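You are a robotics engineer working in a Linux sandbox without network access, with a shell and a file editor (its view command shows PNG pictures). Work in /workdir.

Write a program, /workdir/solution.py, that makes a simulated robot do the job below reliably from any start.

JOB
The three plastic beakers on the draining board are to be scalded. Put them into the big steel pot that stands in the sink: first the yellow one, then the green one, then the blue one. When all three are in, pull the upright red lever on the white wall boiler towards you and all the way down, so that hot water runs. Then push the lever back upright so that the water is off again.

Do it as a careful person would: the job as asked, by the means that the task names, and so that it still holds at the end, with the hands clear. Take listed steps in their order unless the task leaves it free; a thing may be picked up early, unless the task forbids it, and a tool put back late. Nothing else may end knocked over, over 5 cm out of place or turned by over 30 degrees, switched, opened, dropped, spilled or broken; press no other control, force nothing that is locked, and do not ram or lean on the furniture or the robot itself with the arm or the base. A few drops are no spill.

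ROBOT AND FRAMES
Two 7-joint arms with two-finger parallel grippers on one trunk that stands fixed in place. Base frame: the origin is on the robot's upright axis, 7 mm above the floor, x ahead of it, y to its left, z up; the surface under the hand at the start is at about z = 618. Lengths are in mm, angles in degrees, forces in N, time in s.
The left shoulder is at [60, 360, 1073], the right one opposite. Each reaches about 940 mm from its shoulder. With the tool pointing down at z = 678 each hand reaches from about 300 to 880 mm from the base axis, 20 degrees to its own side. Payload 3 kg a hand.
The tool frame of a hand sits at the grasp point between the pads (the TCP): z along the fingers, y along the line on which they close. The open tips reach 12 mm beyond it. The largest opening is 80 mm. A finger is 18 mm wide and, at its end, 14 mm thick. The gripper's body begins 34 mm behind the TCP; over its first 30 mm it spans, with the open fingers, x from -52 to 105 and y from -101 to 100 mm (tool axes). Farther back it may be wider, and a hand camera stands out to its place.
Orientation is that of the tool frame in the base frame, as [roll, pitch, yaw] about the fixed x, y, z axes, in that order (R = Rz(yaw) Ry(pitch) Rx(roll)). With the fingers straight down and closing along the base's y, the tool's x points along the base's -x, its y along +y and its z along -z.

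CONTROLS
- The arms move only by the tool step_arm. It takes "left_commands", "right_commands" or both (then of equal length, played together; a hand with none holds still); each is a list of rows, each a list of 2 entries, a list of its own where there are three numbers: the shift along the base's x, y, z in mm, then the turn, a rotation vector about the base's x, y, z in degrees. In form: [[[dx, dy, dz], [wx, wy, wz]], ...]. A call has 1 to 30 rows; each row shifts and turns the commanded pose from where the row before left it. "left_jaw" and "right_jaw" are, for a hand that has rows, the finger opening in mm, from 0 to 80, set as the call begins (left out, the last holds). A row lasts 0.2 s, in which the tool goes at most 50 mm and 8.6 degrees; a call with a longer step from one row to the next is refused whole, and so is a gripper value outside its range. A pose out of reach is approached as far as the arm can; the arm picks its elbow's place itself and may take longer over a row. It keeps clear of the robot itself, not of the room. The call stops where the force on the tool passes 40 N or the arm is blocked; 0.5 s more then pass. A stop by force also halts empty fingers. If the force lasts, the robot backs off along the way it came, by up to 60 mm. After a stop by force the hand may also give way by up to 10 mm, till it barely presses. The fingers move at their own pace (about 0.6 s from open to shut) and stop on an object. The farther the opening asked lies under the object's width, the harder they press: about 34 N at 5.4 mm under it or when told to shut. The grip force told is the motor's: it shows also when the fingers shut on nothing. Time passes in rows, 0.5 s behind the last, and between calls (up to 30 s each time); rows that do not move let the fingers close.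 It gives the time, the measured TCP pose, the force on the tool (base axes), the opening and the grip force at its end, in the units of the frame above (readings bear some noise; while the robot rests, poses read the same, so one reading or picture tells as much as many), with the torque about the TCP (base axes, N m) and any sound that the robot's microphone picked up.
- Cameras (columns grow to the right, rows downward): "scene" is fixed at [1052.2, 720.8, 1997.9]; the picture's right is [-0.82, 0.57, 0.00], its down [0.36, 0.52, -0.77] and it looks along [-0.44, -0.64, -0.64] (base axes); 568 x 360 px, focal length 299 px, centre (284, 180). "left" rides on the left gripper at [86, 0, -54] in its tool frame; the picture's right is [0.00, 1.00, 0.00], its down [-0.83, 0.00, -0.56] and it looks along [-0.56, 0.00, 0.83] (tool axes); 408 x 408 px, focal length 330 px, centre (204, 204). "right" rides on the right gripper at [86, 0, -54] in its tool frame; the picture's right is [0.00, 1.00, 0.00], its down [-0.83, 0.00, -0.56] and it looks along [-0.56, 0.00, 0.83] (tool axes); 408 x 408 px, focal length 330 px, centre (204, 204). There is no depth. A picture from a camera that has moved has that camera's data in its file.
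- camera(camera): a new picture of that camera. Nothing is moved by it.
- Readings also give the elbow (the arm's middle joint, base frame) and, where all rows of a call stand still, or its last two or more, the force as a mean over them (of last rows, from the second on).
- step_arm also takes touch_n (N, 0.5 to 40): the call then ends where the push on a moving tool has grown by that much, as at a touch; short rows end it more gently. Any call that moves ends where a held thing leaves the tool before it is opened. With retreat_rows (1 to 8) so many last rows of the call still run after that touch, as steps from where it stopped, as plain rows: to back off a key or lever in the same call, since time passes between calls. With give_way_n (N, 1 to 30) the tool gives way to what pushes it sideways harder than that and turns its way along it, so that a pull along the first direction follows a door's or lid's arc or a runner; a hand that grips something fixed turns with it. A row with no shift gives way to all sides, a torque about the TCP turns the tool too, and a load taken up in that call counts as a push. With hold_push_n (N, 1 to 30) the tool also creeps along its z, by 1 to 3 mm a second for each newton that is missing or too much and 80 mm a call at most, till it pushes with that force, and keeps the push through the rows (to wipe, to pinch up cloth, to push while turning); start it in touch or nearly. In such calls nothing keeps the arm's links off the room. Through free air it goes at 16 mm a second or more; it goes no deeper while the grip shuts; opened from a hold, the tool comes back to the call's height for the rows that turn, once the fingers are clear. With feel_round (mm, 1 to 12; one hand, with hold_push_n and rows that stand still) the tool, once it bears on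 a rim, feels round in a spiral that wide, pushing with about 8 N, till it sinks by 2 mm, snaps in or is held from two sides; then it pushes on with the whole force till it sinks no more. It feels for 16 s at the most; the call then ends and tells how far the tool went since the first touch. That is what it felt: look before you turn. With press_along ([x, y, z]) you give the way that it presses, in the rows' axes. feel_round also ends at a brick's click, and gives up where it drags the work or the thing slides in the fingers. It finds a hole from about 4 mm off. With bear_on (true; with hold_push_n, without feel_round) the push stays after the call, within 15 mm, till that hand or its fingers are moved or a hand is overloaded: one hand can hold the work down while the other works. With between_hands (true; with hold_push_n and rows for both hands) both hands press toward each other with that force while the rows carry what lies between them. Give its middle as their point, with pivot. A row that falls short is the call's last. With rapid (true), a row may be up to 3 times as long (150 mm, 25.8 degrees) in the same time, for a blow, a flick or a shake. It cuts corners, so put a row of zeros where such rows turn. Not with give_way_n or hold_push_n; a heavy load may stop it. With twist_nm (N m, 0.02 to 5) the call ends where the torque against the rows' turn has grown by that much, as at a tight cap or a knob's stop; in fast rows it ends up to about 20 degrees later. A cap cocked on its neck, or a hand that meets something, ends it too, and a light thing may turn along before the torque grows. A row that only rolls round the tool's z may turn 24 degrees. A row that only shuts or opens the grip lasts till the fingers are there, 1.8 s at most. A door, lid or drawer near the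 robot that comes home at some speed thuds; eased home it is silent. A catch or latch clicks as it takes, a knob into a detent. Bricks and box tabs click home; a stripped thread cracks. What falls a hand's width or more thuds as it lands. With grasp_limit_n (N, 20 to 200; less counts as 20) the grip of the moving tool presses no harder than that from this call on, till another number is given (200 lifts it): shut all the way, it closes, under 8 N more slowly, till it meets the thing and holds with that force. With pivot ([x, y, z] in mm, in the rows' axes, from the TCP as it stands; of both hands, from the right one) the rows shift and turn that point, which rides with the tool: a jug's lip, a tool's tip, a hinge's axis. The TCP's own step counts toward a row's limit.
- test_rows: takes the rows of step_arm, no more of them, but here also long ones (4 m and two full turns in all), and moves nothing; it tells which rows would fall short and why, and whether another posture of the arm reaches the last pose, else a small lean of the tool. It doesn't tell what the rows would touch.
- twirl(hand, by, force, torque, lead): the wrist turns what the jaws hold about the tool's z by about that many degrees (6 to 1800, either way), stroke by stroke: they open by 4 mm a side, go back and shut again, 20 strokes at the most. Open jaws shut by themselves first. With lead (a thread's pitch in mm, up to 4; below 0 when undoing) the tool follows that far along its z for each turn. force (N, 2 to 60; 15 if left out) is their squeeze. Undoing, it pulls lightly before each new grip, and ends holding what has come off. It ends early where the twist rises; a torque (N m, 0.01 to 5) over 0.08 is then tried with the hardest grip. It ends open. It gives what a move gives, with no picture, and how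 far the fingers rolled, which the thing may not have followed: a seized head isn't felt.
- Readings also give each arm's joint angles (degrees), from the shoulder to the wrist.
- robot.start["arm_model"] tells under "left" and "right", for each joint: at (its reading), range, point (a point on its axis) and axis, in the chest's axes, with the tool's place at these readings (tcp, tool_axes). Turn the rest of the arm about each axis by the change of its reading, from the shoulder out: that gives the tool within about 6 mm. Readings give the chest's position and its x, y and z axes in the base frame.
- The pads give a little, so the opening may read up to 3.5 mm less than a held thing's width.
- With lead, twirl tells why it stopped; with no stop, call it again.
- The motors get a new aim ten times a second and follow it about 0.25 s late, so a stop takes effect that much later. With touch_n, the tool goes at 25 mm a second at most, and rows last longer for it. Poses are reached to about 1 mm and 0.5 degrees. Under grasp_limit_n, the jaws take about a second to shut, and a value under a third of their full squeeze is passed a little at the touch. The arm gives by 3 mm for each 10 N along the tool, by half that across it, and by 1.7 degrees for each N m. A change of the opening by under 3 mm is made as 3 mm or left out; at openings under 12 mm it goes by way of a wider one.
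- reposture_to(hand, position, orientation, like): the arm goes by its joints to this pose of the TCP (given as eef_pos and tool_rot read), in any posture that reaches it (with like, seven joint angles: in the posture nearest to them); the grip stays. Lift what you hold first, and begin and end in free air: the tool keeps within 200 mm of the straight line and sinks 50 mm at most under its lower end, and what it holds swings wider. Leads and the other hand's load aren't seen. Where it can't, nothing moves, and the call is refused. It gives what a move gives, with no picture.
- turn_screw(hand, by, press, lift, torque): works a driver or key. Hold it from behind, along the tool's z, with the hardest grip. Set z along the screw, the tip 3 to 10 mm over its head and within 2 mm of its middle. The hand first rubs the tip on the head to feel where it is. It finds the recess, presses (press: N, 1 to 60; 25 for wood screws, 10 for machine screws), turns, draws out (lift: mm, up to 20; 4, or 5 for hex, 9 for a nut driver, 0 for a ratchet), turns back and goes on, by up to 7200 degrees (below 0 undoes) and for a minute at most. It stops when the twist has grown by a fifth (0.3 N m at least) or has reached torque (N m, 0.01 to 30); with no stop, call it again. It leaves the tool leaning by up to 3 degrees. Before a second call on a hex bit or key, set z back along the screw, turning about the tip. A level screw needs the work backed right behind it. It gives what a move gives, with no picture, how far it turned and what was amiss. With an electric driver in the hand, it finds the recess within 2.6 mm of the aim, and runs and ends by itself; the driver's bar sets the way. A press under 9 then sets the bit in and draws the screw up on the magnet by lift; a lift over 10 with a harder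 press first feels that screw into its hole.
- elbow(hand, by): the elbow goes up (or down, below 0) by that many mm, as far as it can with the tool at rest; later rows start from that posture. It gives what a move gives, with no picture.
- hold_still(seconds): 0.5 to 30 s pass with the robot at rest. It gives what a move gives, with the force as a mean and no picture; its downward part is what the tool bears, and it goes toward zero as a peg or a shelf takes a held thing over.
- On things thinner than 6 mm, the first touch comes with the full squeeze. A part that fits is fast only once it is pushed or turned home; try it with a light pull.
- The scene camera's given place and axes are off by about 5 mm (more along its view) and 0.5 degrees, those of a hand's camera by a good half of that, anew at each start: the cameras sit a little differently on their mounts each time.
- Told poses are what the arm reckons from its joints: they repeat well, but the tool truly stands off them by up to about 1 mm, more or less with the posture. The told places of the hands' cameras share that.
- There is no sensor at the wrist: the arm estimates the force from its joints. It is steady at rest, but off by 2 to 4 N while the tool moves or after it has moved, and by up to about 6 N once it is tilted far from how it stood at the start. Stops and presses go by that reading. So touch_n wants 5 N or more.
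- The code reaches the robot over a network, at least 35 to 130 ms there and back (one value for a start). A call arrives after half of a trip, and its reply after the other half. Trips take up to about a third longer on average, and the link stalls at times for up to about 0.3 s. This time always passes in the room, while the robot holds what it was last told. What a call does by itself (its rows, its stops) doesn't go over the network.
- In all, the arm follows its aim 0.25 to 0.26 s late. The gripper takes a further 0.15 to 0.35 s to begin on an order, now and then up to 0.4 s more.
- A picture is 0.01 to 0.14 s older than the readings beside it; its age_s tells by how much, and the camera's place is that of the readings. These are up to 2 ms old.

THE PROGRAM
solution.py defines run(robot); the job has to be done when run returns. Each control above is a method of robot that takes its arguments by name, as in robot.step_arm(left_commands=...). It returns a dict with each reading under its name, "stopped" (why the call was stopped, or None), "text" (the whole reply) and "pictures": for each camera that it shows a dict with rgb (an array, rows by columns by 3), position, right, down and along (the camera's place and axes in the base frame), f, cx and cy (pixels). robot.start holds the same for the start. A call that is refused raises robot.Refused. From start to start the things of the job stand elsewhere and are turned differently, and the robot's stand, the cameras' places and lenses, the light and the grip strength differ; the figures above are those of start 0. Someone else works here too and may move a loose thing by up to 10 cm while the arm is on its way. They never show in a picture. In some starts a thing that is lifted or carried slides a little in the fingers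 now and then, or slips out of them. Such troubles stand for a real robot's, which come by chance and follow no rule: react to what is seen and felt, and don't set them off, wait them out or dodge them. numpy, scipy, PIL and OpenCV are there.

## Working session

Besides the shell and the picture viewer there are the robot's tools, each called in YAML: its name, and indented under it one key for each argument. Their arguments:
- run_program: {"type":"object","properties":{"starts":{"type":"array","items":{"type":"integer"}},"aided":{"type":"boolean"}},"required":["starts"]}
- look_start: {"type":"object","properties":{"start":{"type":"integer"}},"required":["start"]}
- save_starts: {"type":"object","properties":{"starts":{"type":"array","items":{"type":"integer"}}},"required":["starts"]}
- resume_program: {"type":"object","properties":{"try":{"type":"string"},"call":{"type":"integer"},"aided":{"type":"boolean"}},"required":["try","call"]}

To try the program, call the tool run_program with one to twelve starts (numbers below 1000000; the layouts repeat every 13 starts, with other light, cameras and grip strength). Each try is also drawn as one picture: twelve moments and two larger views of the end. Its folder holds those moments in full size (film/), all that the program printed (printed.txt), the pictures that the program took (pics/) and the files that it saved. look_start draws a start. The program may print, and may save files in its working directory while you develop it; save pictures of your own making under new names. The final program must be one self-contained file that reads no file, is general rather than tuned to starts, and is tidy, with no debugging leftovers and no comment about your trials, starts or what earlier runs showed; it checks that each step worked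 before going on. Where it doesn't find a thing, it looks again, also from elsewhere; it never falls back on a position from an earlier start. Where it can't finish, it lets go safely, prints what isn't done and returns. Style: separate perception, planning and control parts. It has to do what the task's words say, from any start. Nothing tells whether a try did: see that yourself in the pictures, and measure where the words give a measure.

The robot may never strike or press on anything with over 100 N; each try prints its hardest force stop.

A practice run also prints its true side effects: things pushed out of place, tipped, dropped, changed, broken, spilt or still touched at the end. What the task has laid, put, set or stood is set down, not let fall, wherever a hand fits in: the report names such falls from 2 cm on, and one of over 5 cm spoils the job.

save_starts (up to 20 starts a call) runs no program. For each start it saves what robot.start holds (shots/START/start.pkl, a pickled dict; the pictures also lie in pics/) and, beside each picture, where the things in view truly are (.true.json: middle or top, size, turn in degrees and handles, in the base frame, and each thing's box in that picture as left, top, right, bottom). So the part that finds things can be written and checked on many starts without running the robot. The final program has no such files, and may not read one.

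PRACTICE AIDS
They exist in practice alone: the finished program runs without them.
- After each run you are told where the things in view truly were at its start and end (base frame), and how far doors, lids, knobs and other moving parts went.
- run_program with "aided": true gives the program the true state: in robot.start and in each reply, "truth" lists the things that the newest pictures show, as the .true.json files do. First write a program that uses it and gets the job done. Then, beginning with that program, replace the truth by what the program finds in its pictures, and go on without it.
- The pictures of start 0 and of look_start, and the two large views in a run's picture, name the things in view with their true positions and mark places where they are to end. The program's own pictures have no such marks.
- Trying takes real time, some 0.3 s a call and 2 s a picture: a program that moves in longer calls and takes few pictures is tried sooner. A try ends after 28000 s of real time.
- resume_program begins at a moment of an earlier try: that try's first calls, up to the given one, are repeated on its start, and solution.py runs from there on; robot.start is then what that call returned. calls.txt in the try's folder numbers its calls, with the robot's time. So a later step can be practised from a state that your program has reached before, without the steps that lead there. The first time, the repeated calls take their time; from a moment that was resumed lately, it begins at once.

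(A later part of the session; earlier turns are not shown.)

```bash
cd /workdir && cat src/30_arm.py src/40_plan.py
```

```text
# ======================================================================================
# Planning: the arm and the room
# ======================================================================================

def hand_balls():
    """Balls (x, y, z, radius) that fill the hand without its fingers, in the tool frame."""
    balls = [(x, y, z, 7) for x in (-12.5, 12.5) for y in (-94.5, 94.5) for z in (-41, -60, -79, -97)]
    balls += [(0, y, z, 20) for y in (-75, -45, -15, 15, 45, 75) for z in (-54, -88)]
    balls += [(-38, 0, -56, 21), (-38, 0, -70, 21)]                       # the box on its back
    balls += [(91, 0, -64, 18), (68, 0, -76, 8), (48, 0, -85, 8)]         # the camera and its stalk
    balls += [(0, 0, -128, 46), (0, 0, -165, 45), (0, 0, -205, 46), (0, 0, -250, 47)]
    balls += [(-8, y, -128, 24) for y in (-72, -45, 45, 72)]              # the flange's grip and lead
    return np.array(balls, float)


def finger_balls(opening):
    """Balls that fill both fingers at this opening, in the tool frame."""
    finger = [(-3, 7, 5, 7.5), (3, 7, 5, 7.5), (0, 10, -8, 10), (0, 16, -24, 11)]
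    return np.array([(x, side * (opening / 2 + y), z, r) for x, y, z, r in finger for side in (-1, 1)])


def beaker_balls(beaker):
    """Balls that fill one beaker or many."""
    heights, radii = np.array([28.0, 55.0, 85.0]), np.array([28.0, 31.5, 35.0])
    centres = beaker.foot[..., None, :] + heights[:, None] * beaker.axis[..., None, :]
    return np.concatenate([centres, np.broadcast_to(radii[:, None], centres[..., :1].shape)], -1)


HAND_BALLS = hand_balls()
STRAIGHT_ELBOW = np.radians(29)


def place_balls(balls, pos, rot):
    """Centres of tool-frame balls for one or many tool poses."""
    return pos[..., None, :] + balls[..., :3] @ np.swapaxes(rot, -1, -2)


class Arm:
    """Kinematics and bulk of one arm. Every method takes many postures at once."""

    def __init__(self, reading, name):
        model = reading["arm_model"][name]
        chest, axes = np.array(reading["chest position"]), np.array(reading["chest axes"])
        self.name = name
        self.rest = np.radians(model["at"])
        self.low, self.high = np.radians(model["range"]).T
        self.points = chest + np.array(model["point"]) @ axes
        self.axes = unit(np.array(model["axis"]) @ axes)
        self.tcp = chest + np.array(model["tcp"]) @ axes
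        self.tool = Rotation.from_matrix((np.array(model["tool_axes"]) @ axes).T).as_matrix()
        self.shoulder = self.points[0]
        self._fill_links()

    def _fill_links(self):
        """Balls for the upper arm, the elbow, the forearm and the wrist, each with its last joint."""
        shoulder, knuckle, elbow, wrist = self.points[[0, 2, 3, 4]]
        fore = self.axes[4] * np.sign(self.axes[4] @ (wrist - elbow))
        side = self.axes[5] * -np.sign(self.axes[5, 1] * shoulder[1])     # the forearms bulge toward each other
        balls = [(2, shoulder + s * (knuckle - shoulder), 62) for s in (0, 0.4, 0.75)]
        balls += [(3, elbow + s * self.axes[3], 58) for s in (-55, 55)]
        balls += [(3, wrist - 315 * fore, 58)]
        balls += [(4, wrist - back * fore + out * side, radius) for back, out, radius in (
            (255, 0, 57), (200, 35, 52), (155, 85, 36), (115, 95, 33), (75, 98, 33), (40, 98, 38),
            (0, 85, 51), (0, 45, 51))]
        balls += [(5, wrist, 50)]
        self.ball_joint = np.array([b[0] for b in balls])
        self.ball_centres = np.array([b[1] for b in balls])
        self.radii = np.r_[[b[2] for b in balls], HAND_BALLS[:, 3]]

    def _links(self, q):
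        """For each joint, the turn and shift that the links behind it have made from rest."""
        rot, shift = np.eye(3), np.zeros(3)
        rots, shifts = [], []
        for axis, point, angle in zip(self.axes, self.points, (q - self.rest).T):
            cross = np.cross(np.eye(3), axis)
            angle = np.asarray(angle)[..., None, None]
            joint = np.eye(3) + np.sin(angle) * cross + (1 - np.cos(angle)) * (cross @ cross)
            shift = shift + apply(rot, point - joint @ point)
            rot = rot @ joint
            rots.append(rot)
            shifts.append(shift)
        return np.stack(rots, -3), np.stack(shifts, -2)

    def pose(self, q):
        rots, shifts = self._links(q)
        return rots[..., 6, :, :] @ self.tcp + shifts[..., 6, :], rots[..., 6, :, :] @ self.tool

    def balls(self, q):
        """Centres of the balls whose sizes are self.radii."""
        rots, shifts = self._links(q)
        links = apply(rots[..., self.ball_joint, :, :], self.ball_centres) + shifts[..., self.ball_joint, :]
        return np.concatenate([links, place_balls(HAND_BALLS, *self.pose(q))], -2)

    def keep_out(self, q):
        """A few generous balls round the arm in one posture."""
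        big = self.radii > 40
        hand = place_balls(np.array([[20.0, -55, -50], [20, 55, -50]]), *self.pose(q))
        return np.r_[np.c_[self.balls(q)[big], self.radii[big] + 30], np.c_[hand, [115, 115]]]

    def step(self, q, pos, rot, wish=None):
        """The least joint motion toward the poses, as the robot takes it, and the miss before it."""
        rots, shifts = self._links(q)
        tcp = rots[:, 6] @ self.tcp + shifts[:, 6]
        axes = apply(rots, self.axes)
        levers = (tcp[:, None] - apply(rots, self.points) - shifts) / 1000
        jacobian_t = np.concatenate([np.cross(axes, levers), axes], -1)
        jacobian = np.swapaxes(jacobian_t, 1, 2)
        error = np.c_[(pos - tcp) / 1000, np.radians(turn_between(rots[:, 6] @ self.tool, rot))]
        wish = np.zeros_like(q) if wish is None else wish
        damping = (2e-5 + 0.05 * length(error) ** 2)[:, None, None] * np.eye(6)
        weights = np.linalg.solve(jacobian @ jacobian_t + damping, (error - apply(jacobian, wish))[..., None])
        return wish + (jacobian_t @ weights)[..., 0], length(error * [1000, 1000, 1000, 200, 200, 200])

    def solve(self, pos, rot):
        """Elbow-up postures for the poses, and their shortfall: 0 if in reach with travel to spare."""
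        q = np.tile(self.rest, (len(pos), 1))
        q[:, 0] = np.radians(bearing(pos - self.shoulder)) * np.sign(self.axes[0, 2])
        q[:, 1:] = np.radians([15, 0, 100, 0, 55, 0])
        relative = np.swapaxes(self.pose(q)[1], 1, 2) @ rot
        spin = np.arctan2(relative[:, 1, 0] - relative[:, 0, 1], relative[:, 0, 0] + relative[:, 1, 1])
        q[:, 6] = spin * np.sign(self.axes[6] @ self.tool[:, 2])
        middle = (self.low[6] + self.high[6]) / 2
        miss, busy = np.zeros(len(q)), np.arange(len(q))
        for _ in range(24):
            q[:, 6] = (q[:, 6] - middle + np.pi) % (2 * np.pi) + middle - np.pi
            wish = -0.8 * q[busy] * (np.arange(7) == 2)
            change, miss[busy] = self.step(q[busy], pos[busy], rot[busy], wish)
            q[busy] += change
            q[:, 3] = np.maximum(q[:, 3], STRAIGHT_ELBOW)
            busy = busy[np.abs(change).max(1) > 2e-3]
            if not len(busy):
                break
        return q, np.maximum(miss - 1, 0) + np.maximum(5 - self.spare_travel(q), 0)

    def spare_travel(self, q):
        """Degrees to the nearest joint limit or to the stretched elbow."""
        limits = np.minimum(q - self.low, self.high - q).min(-1)
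        return np.degrees(np.minimum(limits, q[..., 3] - STRAIGHT_ELBOW))


def outside(*gaps):
    """Signed distance from a solid, given the signed distances from its bounding faces."""
    gaps = np.stack(np.broadcast_arrays(*gaps), -1)
    return length(np.maximum(gaps, 0)) + np.minimum(gaps.max(-1), 0)


@dataclass
class Room:
    """What the arms have to keep clear of. The pot is given by the middle of its floor."""
    sink: Sink
    pot: np.ndarray = None
    beakers: dict = field(default_factory=dict)
    other_arm: np.ndarray = field(default_factory=lambda: np.zeros((0, 4)))
    mind_tap: bool = True

    def without(self, colour):
        return replace(self, beakers={c: b for c, b in self.beakers.items() if c != colour})

    def in_pot(self, beaker):
        off = beaker.middle - self.pot
        return length(off[:2]) < POT_INNER and off[2] < POT_DEPTH

    def pot_distance(self, points):
        off = points - self.pot
        radius, over = length(off[..., :2]), off[..., 2] - POT_DEPTH
        wall = outside(np.abs(radius - POT_RIM) - (POT_RIM - POT_INNER), over)
        handles = outside(np.maximum(POT_RIM - radius, radius - POT_HANDLES), over + 8)
        return np.minimum(wall, handles)

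    def beaker_distance(self, points):
        nearest = np.full(points.shape[:-1], np.inf)
        for beaker in self.beakers.values():
            along = (points - beaker.foot) @ beaker.axis
            across = length(points - beaker.foot - along[..., None] * beaker.axis)
            radius = np.interp(along, [0, BEAKER_HEIGHT], [BEAKER_FOOT, BEAKER_RIM])
            nearest = np.minimum(nearest, outside(across - radius, np.maximum(-along, along - BEAKER_HEIGHT)))
        return nearest

    def fitting_distance(self, points):
        local = self.sink.from_base(points)
        beside = np.maximum(self.sink.inside_by(points) - 2, FITTING_BOXES[0, 0, 0] - local[..., 0])
        nearest = np.minimum(outside(beside, local[..., 2]), local[..., 2] + SINK_DEPTH)
        for low, high in np.r_[FITTING_BOXES, TAP_BOX] if self.mind_tap else FITTING_BOXES:
            gaps = np.maximum(low - local, local - high)
            nearest = np.minimum(nearest, length(np.maximum(gaps, 0)) + np.minimum(gaps.max(-1), 0))
        for ball in SPOUT_BALLS:
            nearest = np.minimum(nearest, length(local - ball[:3]) - ball[3])
        return nearest

    def clearance(self, centres, radii):
        """The least gap between each set of balls and the room."""
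        gaps = np.minimum(self.fitting_distance(centres), self.beaker_distance(centres))
        if self.pot is not None:
            gaps = np.minimum(gaps, self.pot_distance(centres))
        for ball in self.other_arm:
            gaps = np.minimum(gaps, length(centres - ball[:3]) - ball[3])
        return (gaps - radii).min(-1)

    def arm_clearance(self, arm, q, carried=None):
        """The least gap of the arm in each posture, with further balls that ride on the tool."""
        gaps = self.clearance(arm.balls(q), arm.radii)
        if carried is None:
            return gaps
        return np.minimum(gaps, self.clearance(place_balls(carried, *arm.pose(q)), carried[..., 3]))


# ======================================================================================
# Planning: grips, places and paths
# ======================================================================================
# A beaker is pinched by its wall, one finger inside and one outside. A "hold" is the
# beaker's pose in the tool frame.

GRIP_DEPTH = 11.0               # of the grasp point below the rim
PICK_OPENING, RELEASE_OPENING = 36.0, 15.0
APPROACH, LIFT = 60.0, 55.0
FINGERS_DOWN = tool_rot(0, 0)
RELAY_SPOTS = (-235, 80), (-240, 135), (-165, 70), (-100, 70), (-248, 22)     # toward the wall, beside the sink


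def pinch_hold(side, pitch):
    """The holds with the beaker to one side of the fingers and the hand pitched against its axis."""
    side, pitch = np.broadcast_arrays(np.asarray(side, float), pitch)
    height = BEAKER_HEIGHT - GRIP_DEPTH * np.cos(np.radians(pitch))
    wall = BEAKER_RIM - 3 - GRIP_DEPTH * np.tan(np.radians(BEAKER_WALL_SLOPE))
    to_tool = np.swapaxes(turn(side[..., None] * [-BEAKER_WALL_SLOPE, 0, 0]) @ tool_rot(0, pitch), -1, -2)
    return Beaker(-apply(to_tool, side[..., None] * [0, wall, 0] + height[..., None] * UP), to_tool @ UP)


def swing_onto(first, second):
    """The smallest turns that take the first directions to the second."""
    axis = np.cross(first, second)
    return turn(unit(axis) * np.degrees(np.arctan2(length(axis), (first * second).sum(-1)))[..., None])


def holding_poses(hold, beaker, yaws):
    """Tool poses that have the beaker in this hold, turned by the yaws about its axis."""
    rot = swing_onto(UP, beaker.axis) @ turn(yaws[:, None] * UP) @ swing_onto(hold.axis @ FINGERS_DOWN.T, UP)
    rot = rot @ FINGERS_DOWN
    return beaker.foot - apply(rot, hold.foot), rot


def tightness(gap, scale):
    """A cost that is 1 at no gap, fades with the gap and grows steadily with an overlap."""
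    return np.exp(-np.maximum(gap, 0) / scale) - np.minimum(gap, 0) / scale


def posture_cost(arm, q, shortfall):
    return tightness(arm.spare_travel(q) - 5, 5) + np.where(shortfall > 0, 20 + shortfall, 0)


@dataclass
class Stance:
    """A tool pose with the posture that reaches it."""
    pos: np.ndarray
    rot: np.ndarray
    q: np.ndarray
    cost: float = 0.0


def stance_at(arm, pos, rot):
    return Stance(pos, rot, arm.solve(pos[None], rot[None])[0][0])


def cheapest(pos, rot, q, costs, usable):
    if not usable.any():
        return None
    best = np.where(usable, costs, np.inf).argmin()
    return Stance(pos[best], rot[best], q[best], costs[best])


def approach_offset(rot, beaker):
    """From a grip to where the fingers stand ready before the beaker's mouth."""
    return APPROACH * unit(beaker.axis - rot[..., 2])


def plan_grip(arm, room, hold, beaker, like):
    """How to take up or set down a beaker in this hold, in a posture like the given one; or None."""
    pos, rot = holding_poses(hold, beaker, np.arange(0, 360, 10.0))
    q, shortfall = arm.solve(pos, rot)
    fingers = finger_balls(PICK_OPENING)
    gap, finger_gap = room.arm_clearance(arm, q), room.clearance(place_balls(fingers, pos, rot), fingers[:, 3])
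    for offset in (approach_offset(rot, beaker), LIFT * UP):
        q_off, short = arm.solve(pos + offset, rot)
        gap, shortfall = np.minimum(gap, room.arm_clearance(arm, q_off)), shortfall + short
    costs = (4 * tightness(gap, 10) + 4 * tightness(finger_gap, 5) + 2 * posture_cost(arm, q, shortfall)
             + 0.1 * length(q - like))
    return cheapest(pos, rot, q, costs, (shortfall == 0) & (gap > 6) & (finger_gap > 2))


def plan_relay(arms, rooms, beaker, worker, next_hold):
    """Stand a beaker beside the sink, where the worker can take it as needed.

    Returns the hand, its hold and the place, or None.
    """
    sink = rooms[worker].sink
    spots = [Beaker(sink.to_base([x, SINK_HALF + y, 0])) for x, y in RELAY_SPOTS]
    spots = [spot for spot in spots if rooms[worker].beaker_distance(spot.mouth) > BEAKER_RIM + 20
             and plan_grip(arms[worker], rooms[worker], next_hold, spot, arms[worker].rest)]
    best, best_cost = None, np.inf
    for pitch, hand, side in itertools.product((0, 15, -15, 30, -30, -45, -60), HANDS, (-1, 1)):
        hold, cost = pinch_hold(side, pitch), abs(pitch) / 30
        pick = cost < best_cost and plan_grip(arms[hand], rooms[hand], hold, beaker, arms[hand].rest)
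        for rank, spot in enumerate(spots if pick else []):
            put = plan_grip(arms[hand], rooms[hand], hold, spot, pick.q)
            if put and cost + pick.cost + put.cost + 0.3 * rank < best_cost:
                best, best_cost = (hand, hold, spot), cost + pick.cost + put.cost + 0.3 * rank
    return best


# ---- a scrap of paper that has caught on a beaker

SCRAP_OPENING, SCRAP_GRIP_HEIGHT = 76.0, 15.0
# Away from the beaker and up: along the wall, inward over the rim's bead, back, and down again.
SCRAP_WAY_OUT = np.array([(0, 80), (-16, 120), (-20, 140)], float)
SCRAP_WAY_BACK = np.array([(24, 140), (24, 20), (15, 2)], float)


def plan_scrap_grip(arm, room, beaker, heading):
    """A pinch across the scrap, near enough to the beaker for the paper not to droop; or None."""
    offsets, tilts = combinations(np.arange(94, 125, 3.0), np.arange(-15, 21, 5.0))
    away = level(heading)
    pos, rot = beaker.foot + offsets[:, None] * away + SCRAP_GRIP_HEIGHT * UP, tool_rot(heading, tilts, 180)
    q, shortfall = arm.solve(pos, rot)
    gap = room.arm_clearance(arm, q)
    q_above, short_above = arm.solve(pos + SCRAP_WAY_BACK[0] @ [away, UP], rot)
    costs = 4 * tightness(gap, 3) + posture_cost(arm, q, shortfall) + offsets / 10 + np.abs(tilts) / 10
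    usable = (shortfall + short_above == 0) & (gap > 3) & (room.arm_clearance(arm, q_above) > 12)
    return cheapest(pos, rot, q, costs, usable)


# ---- places in the pot, which is only a little wider than the hand

class SetDowns:
    """Ways to stand a beaker in the pot, with their costs.

    A row holds the foot's x and y from the pot's middle, the hand's yaw, the beaker's lean about
    x and y, the gap left under it, and the side and pitch of the pinch unless a hold is given.
    """
    STEPS = np.array([6, 6, 10, 2.5, 2.5, 3, 0, 4])

    def __init__(self, arm, room, rows, hold=None):
        self.rows = rows
        self.pot = room.pot
        lean, gap_below = np.c_[rows[:, 3:5], np.zeros(len(rows))], np.maximum(rows[:, 5], 0)
        holds = pinch_hold(rows[:, 6], rows[:, 7])
        if hold is not None:
            holds.foot[:], holds.axis[:] = hold.foot, hold.axis
        self.feet = room.pot + np.c_[rows[:, :2], np.zeros(len(rows))]
        raised = gap_below + BEAKER_FOOT * np.sin(np.radians(length(lean)))
        self.pos, self.rot = holding_poses(holds, Beaker(self.feet + raised[:, None] * UP, turn(lean) @ UP), rows[:, 2])

        tool = np.r_[HAND_BALLS[HAND_BALLS[:, 2] > -70], finger_balls(RELEASE_OPENING)]
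        balls = np.concatenate([np.broadcast_to(tool, (len(rows), *tool.shape)), beaker_balls(holds)], 1)
        self.centres, self.radii = place_balls(balls, self.pos, self.rot), balls[0, :, 3]

        gap = (room.pot_distance(place_balls(HAND_BALLS, self.pos, self.rot)) - HAND_BALLS[:, 3]).min(1)
        fits = gap > 0
        self.q, shortfall = np.tile(arm.rest, (len(rows), 1)), np.full(len(rows), 1000.0)
        if fits.any():
            self.q[fits], shortfall[fits] = arm.solve(self.pos[fits], self.rot[fits])
            gap[fits] = np.minimum(gap[fits], room.arm_clearance(arm, self.q[fits]))
        neighbours = np.minimum((room.beaker_distance(self.centres) - self.radii).min(1),
                                room.beaker_distance(self.feet + BEAKER_HEIGHT * UP) - BEAKER_RIM)
        self.gap = gap
        self.costs = (8 * tightness(gap, 3) + 4 * tightness(neighbours, 3) + posture_cost(arm, self.q, shortfall)
                      + 4 * tightness(POT_INNER - BEAKER_RIM - length(rows[:, :2]), 3)
                      + 0.03 * length(lean) + (length(lean) / 11) ** 4 + gap_below / 8 + (gap_below / 20) ** 4
                      + 0.1 * (rows[:, 7] / 20) ** 2 + (rows[:, 7] / 28) ** 8)

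    def crowding(self, feet):
        """The cost of each set-down (columns) beside a beaker already standing at each foot (rows)."""
        off = self.centres[None] - feet[:, None, None]
        gaps = (outside(length(off[..., :2]) - BEAKER_RIM, off[..., 2] - BEAKER_HEIGHT) - self.radii).min(-1)
        return 4 * tightness(np.minimum(gaps, length(self.feet[None] - feet[:, None]) - 2 * BEAKER_RIM), 3)


def explore_set_downs(arm, room, hold=None):
    """The best way found to each patch of the pot's floor."""
    rng = np.random.default_rng(0)
    rows = rng.uniform(-1, 1, (12000, 8)) * [70, 70, 180, 0, 0, 0, 1, 28]
    rows[:, 6] = np.sign(rows[:, 6])
    costs = SetDowns(arm, room, rows, hold).costs
    for generation in range(14):
        order = np.argsort(costs)
        keep = order[np.unique(np.round(rows[order, :2] / 9) @ [1, 100], return_index=True)[1]]
        keep = keep[np.argsort(costs[keep])[:220]]
        rows, costs = rows[keep], costs[keep]
        if generation < 13:
            parents = rows[(len(rows) * rng.random(1100) ** 1.5).astype(int)]
            changes = rng.normal(size=parents.shape) * (rng.random(parents.shape) < 0.6)
            children = parents + changes * SetDowns.STEPS
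            children[:, :2] += np.radians((children - parents)[:, [4, 3]]) * [-BEAKER_HEIGHT, BEAKER_HEIGHT]
            rows, costs = np.r_[rows, children], np.r_[costs, SetDowns(arm, room, children, hold).costs]
    return SetDowns(arm, room, rows, hold)


def sequence_costs(arm, room, plans, hold=None):
    """The costs of plans that each list one set-down for every beaker still to go in."""
    steps = [SetDowns(arm, room, plans[:, i], hold if i == 0 else None) for i in range(plans.shape[1])]
    return sum(step.costs for step in steps) + sum(
        np.diagonal(later.crowding(earlier.feet)) for earlier, later in itertools.combinations(steps, 2))


def polish_set_downs(arm, room, plan, hold=None, rounds=8):
    """A plan near the given one that suits the room and the hold best, and its cost."""
    def score(rows):
        return -sequence_costs(arm, room, rows.reshape(len(rows), *plan.shape), hold)

    row, merit = climb(score, plan.ravel(), np.tile(SetDowns.STEPS / 5, len(plan)), rounds, 120)
    return row.reshape(plan.shape), -merit


def plan_set_downs(arm, room, count, hold=None):
    """Set-downs for one to three beakers that leave room for each other, and their cost."""
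    later = explore_set_downs(arm, room) if count > 1 or hold is None else None
    first = later if hold is None else explore_set_downs(arm, room, hold)
    total = first.costs
    if count > 1:
        after_first = later.crowding(first.feet) + later.costs
        total = total[:, None] + after_first
    if count > 2:
        total = total[:, :, None] + after_first[:, None, :] + later.crowding(later.feet)
    chosen = np.unravel_index(total.argmin(), total.shape)
    plan = np.array([first.rows[chosen[0]]] + [later.rows[i] for i in chosen[1:]])
    return polish_set_downs(arm, room, plan, hold)


def plan_hover(arm, room, row, hold):
    """A stance straight above a set-down, with the beaker clear of the pot's rim."""
    down = SetDowns(arm, room, row[None], hold)
    pos = down.pos[0] + (POT_DEPTH + np.arange(110, 19, -15.0))[:, None] * UP
    rot = np.tile(down.rot[0], (len(pos), 1, 1))
    q, shortfall = arm.solve(pos, rot)
    costs = 0.05 * np.arange(len(pos)) + 2 * tightness(room.arm_clearance(arm, q), 12) + posture_cost(arm, q, shortfall)
    return cheapest(pos, rot, q, costs, np.ones(len(pos), bool))


# ---- a pot at the edge of the arm's reach

ROOMY = 3.0                     # the cost up to which set-downs need no better place for the pot
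PULL_DISTANCE, PULL_OPENING, PULL_RUN_UP, PULL_DIP = 38.0, 60.0, 12.0, 65.0


def plan_pot_pull(arm, room, direction):
    """Where to dip the open fingers into the pot to draw it along by its wall; or None."""
    pulled = replace(room, pot=room.pot + PULL_DISTANCE * direction)
    off_tap = length((room.sink.to_base(TAP_IN_SINK) - pulled.pot)[:2])
    if room.sink.inside_by(pulled.pot) < POT_RIM + 10 or off_tap > POT_INNER - 15:
        return None
    tilts, spins = combinations(np.arange(0, 41, 5.0), [0, 20, -20, 180, 160, -160])
    lean = turn(tilts[:, None] * level(bearing(arm.shoulder - room.pot) + 90))
    rot = lean @ tool_rot(bearing(-direction), 0, spins)
    fingers = finger_balls(PULL_OPENING)
    tips = place_balls(fingers[fingers[:, 2] > 0], np.zeros(3), rot)
    pos = room.pot + 60 * direction + (POT_DEPTH - 10 - tips[..., 2:].max(1)) * UP
    for _ in range(4):
        pos += (room.pot_distance(place_balls(fingers, pos, rot)) - fingers[:, 3]).min(1)[:, None] * direction
    q_end, short_end = arm.solve(pos + PULL_DISTANCE * direction, rot)
    pos = pos - PULL_RUN_UP * direction
    q, shortfall = arm.solve(pos, rot)
    shortfall += short_end + arm.solve(pos + PULL_DIP * UP, rot)[1]
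    gap = np.minimum(room.arm_clearance(arm, q), pulled.arm_clearance(arm, q_end))
    costs = 4 * tightness(gap, 8) + posture_cost(arm, q, shortfall) + tilts / 30 + np.abs(np.sin(np.radians(spins)))
    return cheapest(pos, rot, q, costs, (shortfall == 0) & (gap > 7))


# ---- the lever

LEVER_OPENING, LEVER_APPROACH, LEVER_SHORT_GRIP = 50.0, 70.0, 42.0


def lever_poses(lever, rot, angles):
    """Tool poses on the lever at these angles, as near the given orientations as the pads allow."""
    bar = lever.direction(angles)
    closing = np.broadcast_to(rot[..., 1], bar.shape)
    return lever.pivot + lever.grip * bar, swing_onto(closing, across(bar, closing)[0]) @ rot


def plan_lever_grip(arm, room, lever):
    """A pinch from both sides that can follow the lever all its way; or None."""
    swerves, tilts, spins = combinations([0, 8, -8, 16, -16], np.arange(57, 113, 5.0), [0, 180])
    pos, rot = lever_poses(lever, tool_rot(lever.heading + swerves, tilts, spins), np.full(len(tilts), lever.angle))
    others = [(pos - LEVER_APPROACH * rot[:, :, 2], rot)]
    others += [lever_poses(lever, rot, np.full(len(tilts), angle)) for angle in (-5, LEVER_TRAVEL + 5)]
    room = replace(room, mind_tap=False)
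    costs, usable = np.abs(swerves) / 4 + np.abs(tilts - 75) / 40 + spins / 200, np.ones(len(rot), bool)
    for pose in others + [(pos, rot)]:
        q, shortfall = arm.solve(*pose)
        gap = room.arm_clearance(arm, q)
        costs += posture_cost(arm, q, shortfall) + tightness(gap, 15) + 0.1 * tightness(np.abs(q[:, 5]), 0.2)
        usable &= (shortfall == 0) & (gap > 12)
    return cheapest(pos, rot, q, costs, usable)


# ---- looking, resting and getting there

def plan_views(arm, room, like, target, distances, slopes, headings):
    """Stances that aim the camera at the target, the best first. Earlier choices are preferred."""
    ranks = combinations(range(len(distances)), range(len(slopes)), range(len(headings))).sum(0)
    distance, slope, heading = combinations(distances, slopes, headings)
    rot = tool_rot(heading, 90 - slope - CAMERA_SLANT)
    pos = target - distance[:, None] * tool_rot(heading, 90 - slope)[:, :, 2] - rot @ CAMERA_IN_TOOL
    q, shortfall = arm.solve(pos, rot)
    gap = room.arm_clearance(arm, q, finger_balls(80))
    costs = 0.2 * ranks + posture_cost(arm, q, shortfall) + 2 * tightness(gap, 20) + 0.1 * length(q - like)
    return [Stance(pos[i], rot[i], q[i], costs[i]) for i in np.argsort(costs) if shortfall[i] == 0 and gap[i] > 30]


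def plan_rest(arm, room):
    """A stance drawn back toward the arm's own shoulder, clear of the room and of the other arm."""
    outward = np.sign(arm.shoulder[1]) * np.arange(20, -41, -10.0)
    pos, rot = arm.shoulder + 340 * level(outward) + 230 * UP, tool_rot(outward, 0)
    q = arm.solve(pos, rot)[0]
    costs = 10 * tightness(room.arm_clearance(arm, q), 30) + 0.1 * np.arange(len(q))
    return cheapest(pos, rot, q, costs, np.ones(len(q), bool))


def plan_path(arm, room, q, start_pos, goal, carried, floor=-np.inf):
    """Tool poses on a clear way to the goal, with the tool above the floor; or None.

    Each candidate is played through as the robot would follow it, elbow and all.
    """
    count = int(np.clip(max(length(goal.pos - start_pos) / 20, np.abs(goal.q - q).max() / 0.08), 6, 60))
    run = np.linspace(0, 1, count + 1)[:, None]
    curved, rots = arm.pose(q + run * (goal.q - q))
    curved += (1 - run) * (start_pos - curved[0]) + run * (goal.pos - curved[-1])
    straight = start_pos + run * (goal.pos - start_pos)
    rots[-1] = goal.rot
    bulge = np.minimum(1, 1.3 * np.sin(np.pi * run))
    detours = [up * UP - back * level(room.sink.heading) for up in (0, 50, 130, -90) for back in (0, 70, 160, -70)]
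    paths = np.array([way + bulge * detour for way in (straight, curved) for detour in detours])

    postures, miss = [np.tile(q, (len(paths), 1))], np.zeros(len(paths))
    for i in range(1, count + 1):
        now = postures[-1]
        for _ in range(3):
            change, left = arm.step(now, paths[:, i], rots[i])
            now = now + change
        postures.append(now)
        miss = np.maximum(miss, left)
    postures = np.stack(postures, 1)
    jerk = np.abs(np.diff(postures, axis=1)).max((1, 2))
    spare = arm.spare_travel(postures)
    gaps = room.arm_clearance(arm, postures.reshape(-1, 7), carried).reshape(len(paths), -1)
    wanted = np.minimum(30, np.minimum(gaps[:, :1] + 0.15 * length(paths - start_pos),
                                       np.maximum(gaps[:, -1:], 8) + 0.15 * length(paths - goal.pos)))
    lack = np.maximum(wanted - gaps, 0).max(1)
    least = np.minimum(gaps[:, 0] - 2, np.clip(gaps[:, -1] - 3, 2, 6))
    usable = ((gaps.min(1) > least) & (miss < 2) & (jerk < 0.45)
              & (spare.min(1) > min(3, spare[0, 0] - 1)) & (paths[..., 2].min(1) > floor))
    if not usable.any():
        return None
    costs = length(np.diff(paths, axis=1)).sum(1) + 30 * lack + 300 * tightness(spare.min(1), 8)
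    return paths[np.where(usable, costs, np.inf).argmin(), 1:], rots[1:]
```

```bash
cd /workdir && cat src/50_control.py
```

```text
# ======================================================================================
# Control
# ======================================================================================

FREE, CARRYING, NEAR, FEELING, CREEPING = 42.0, 30.0, 15.0, 5.0, 1.5      # speeds in mm a row
TURN_SPEED = 7.0                                                          # degrees a row
TOUCH = 7.0                                                               # N


class Trouble(Exception):
    """A step that can't be done as things stand."""


def eased_times(duration):
    """Row ends that cover a duration in steps of one at most, gently at both ends."""
    count = int(np.ceil(duration + (1 if duration > 1.5 else 0)))
    steps = np.ones(count)
    steps[[0, -1]] = 0.5
    return duration * np.r_[0, np.cumsum(steps)] / steps.sum()


def rows_along(positions, rots, speed):
    """The rows that lead through the poses, in as many calls as they need."""
    efforts = np.maximum(length(np.diff(positions, axis=0)) / speed,
                         length(turn_between(rots[:-1], rots[1:])) / min(TURN_SPEED, speed / 3))
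    clock = np.r_[0, np.cumsum(efforts + 1e-6)]
    parts = int(np.ceil(clock[-1] / 28))
    for part in range(parts):
        times = np.minimum(part * clock[-1] / parts + eased_times(clock[-1] / parts), clock[-1])
        places = np.stack([np.interp(times, clock, axis) for axis in positions.T], 1)
        turns = Slerp(clock, Rotation.from_matrix(rots))(times).as_matrix()
        yield np.stack([np.diff(places, axis=0), turn_between(turns[:-1], turns[1:])], 1).tolist()


class Hand:
    """Moves one hand, keeps its newest readings and takes its pictures."""

    def __init__(self, robot, name):
        self.robot, self.name = robot, name
        self.arm = Arm(robot.start, name)
        self._note(robot.start)
        self.first_view = View(robot.start["pictures"][name], (self.pos, self.rot), self.width)
        self._finger_views = []
        self.calibrate(self.first_view)

    def _note(self, reading):
        self.pos = np.array(reading[f"{self.name}_eef_pos"], float)
        self.rot = Rotation.from_euler("xyz", reading[f"{self.name}_tool_rot"], degrees=True).as_matrix()
        self.q = np.radians(reading[f"{self.name}_joint angles"])
        self.width = float(reading[f"{self.name}_gripper_width"])
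        self.force = np.array(reading[f"{self.name}_contact_force"], float)
        self.aim = self.pos, self.rot
        self.blocked = "blocked" in (reading.get("stopped") or "")
        self.reading = reading  #DBG

    def calibrate(self, view):
        """Improve the camera's place with a picture of the empty fingers."""
        self._finger_views.append(view)
        self.mount_error = find_mount_error(self._finger_views)
        for seen in self._finger_views:
            seen.set_mount_error(self.mount_error)

    def look(self):
        picture = self.robot.camera(camera=self.name)["pictures"][self.name]
        view = View(picture, (self.pos, self.rot), self.width, self.mount_error)
        if self.width > 70 and len(self._finger_views) < 4:
            self.calibrate(view)
        keep(picture, self)  #DBG
        return view

    def _step(self, rows, **options):
        reading = self.robot.step_arm(**{f"{self.name}_commands": rows}, **options)
        self._note(reading)
        if reading["stopped"]: log("   stop:", reading["stopped"][:70], self.pos, self.force, self.width)  #DBG
        return reading["stopped"]

    def follow(self, positions, rots, speed, touch=None, loaded=False):
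        """Lead the tool through the poses. Returns whether it came to their end.

        Under a load the tool lags behind its aim, and the next move has to go on from the aim.
        """
        positions = np.r_[[self.aim[0]], positions]
        rots = np.r_[[self.aim[1]], np.broadcast_to(rots, (len(positions) - 1, 3, 3))]
        options = {"touch_n": float(touch)} if touch else {}
        if any(self._step(rows, **options) for rows in rows_along(positions, rots, speed)):
            return False
        if loaded:
            self.aim = positions[-1], rots[-1]
        return True

    def move(self, pos, rot=None, speed=NEAR, touch=None):
        return self.follow([pos], self.rot if rot is None else rot, speed, touch)

    def feel_toward(self, pos, rot, touch=TOUCH):
        """Go gently to a pose, or till a touch comes twice at one place. Returns whether it arrived."""
        for attempt in range(6):
            before = self.pos
            if self.move(pos, rot, FEELING, touch):
                return True
            if self.blocked or (attempt and length(self.pos - before) < 3):
                break
        return length(self.pos - pos) < 2

    def set_opening(self, opening):
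        """Move the fingers and wait till they are there or have met something."""
        still = [[[0.0] * 3] * 2]
        for _ in range(4):
            before = self.width
            if abs(before - opening) < 1.5:
                break
            stopped = self._step(2 * still, **{f"{self.name}_jaw": float(opening)})
            if not stopped and abs(self.width - before) < 0.5:
                break

    def set_elbow(self):
        """Bring the elbow to where the plans take it to be, with the tool at rest."""
        q, shortfall = self.arm.solve(self.pos[None], self.rot[None])
        if shortfall[0] > 0 or length(self.arm.balls(q[0]) - self.arm.balls(self.q)).max() < 15:
            return
        was = np.degrees(self.q), self.pos  #DBG
        try:
            self._note(self.robot.reposture_to(
                hand=self.name, position=self.pos.tolist(), like=np.degrees(q[0]).tolist(),
                orientation=Rotation.from_matrix(self.rot).as_euler("xyz", degrees=True).tolist()))
        except self.robot.Refused as e:  #DBG
            log("   refused", e)  #DBG
            self._note(self.robot.elbow(hand=self.name, by=100))  #DBG
        except self.robot.Refused:
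            self._note(self.robot.elbow(hand=self.name, by=100))
        log("   elbow", was[0], "want", np.degrees(q[0]), "got", np.degrees(self.q), self.pos - was[1])  #DBG

    @property
    def pinches(self):
        """Whether the shut fingers have something thin between them."""
        return 0.8 < self.width < 11
```

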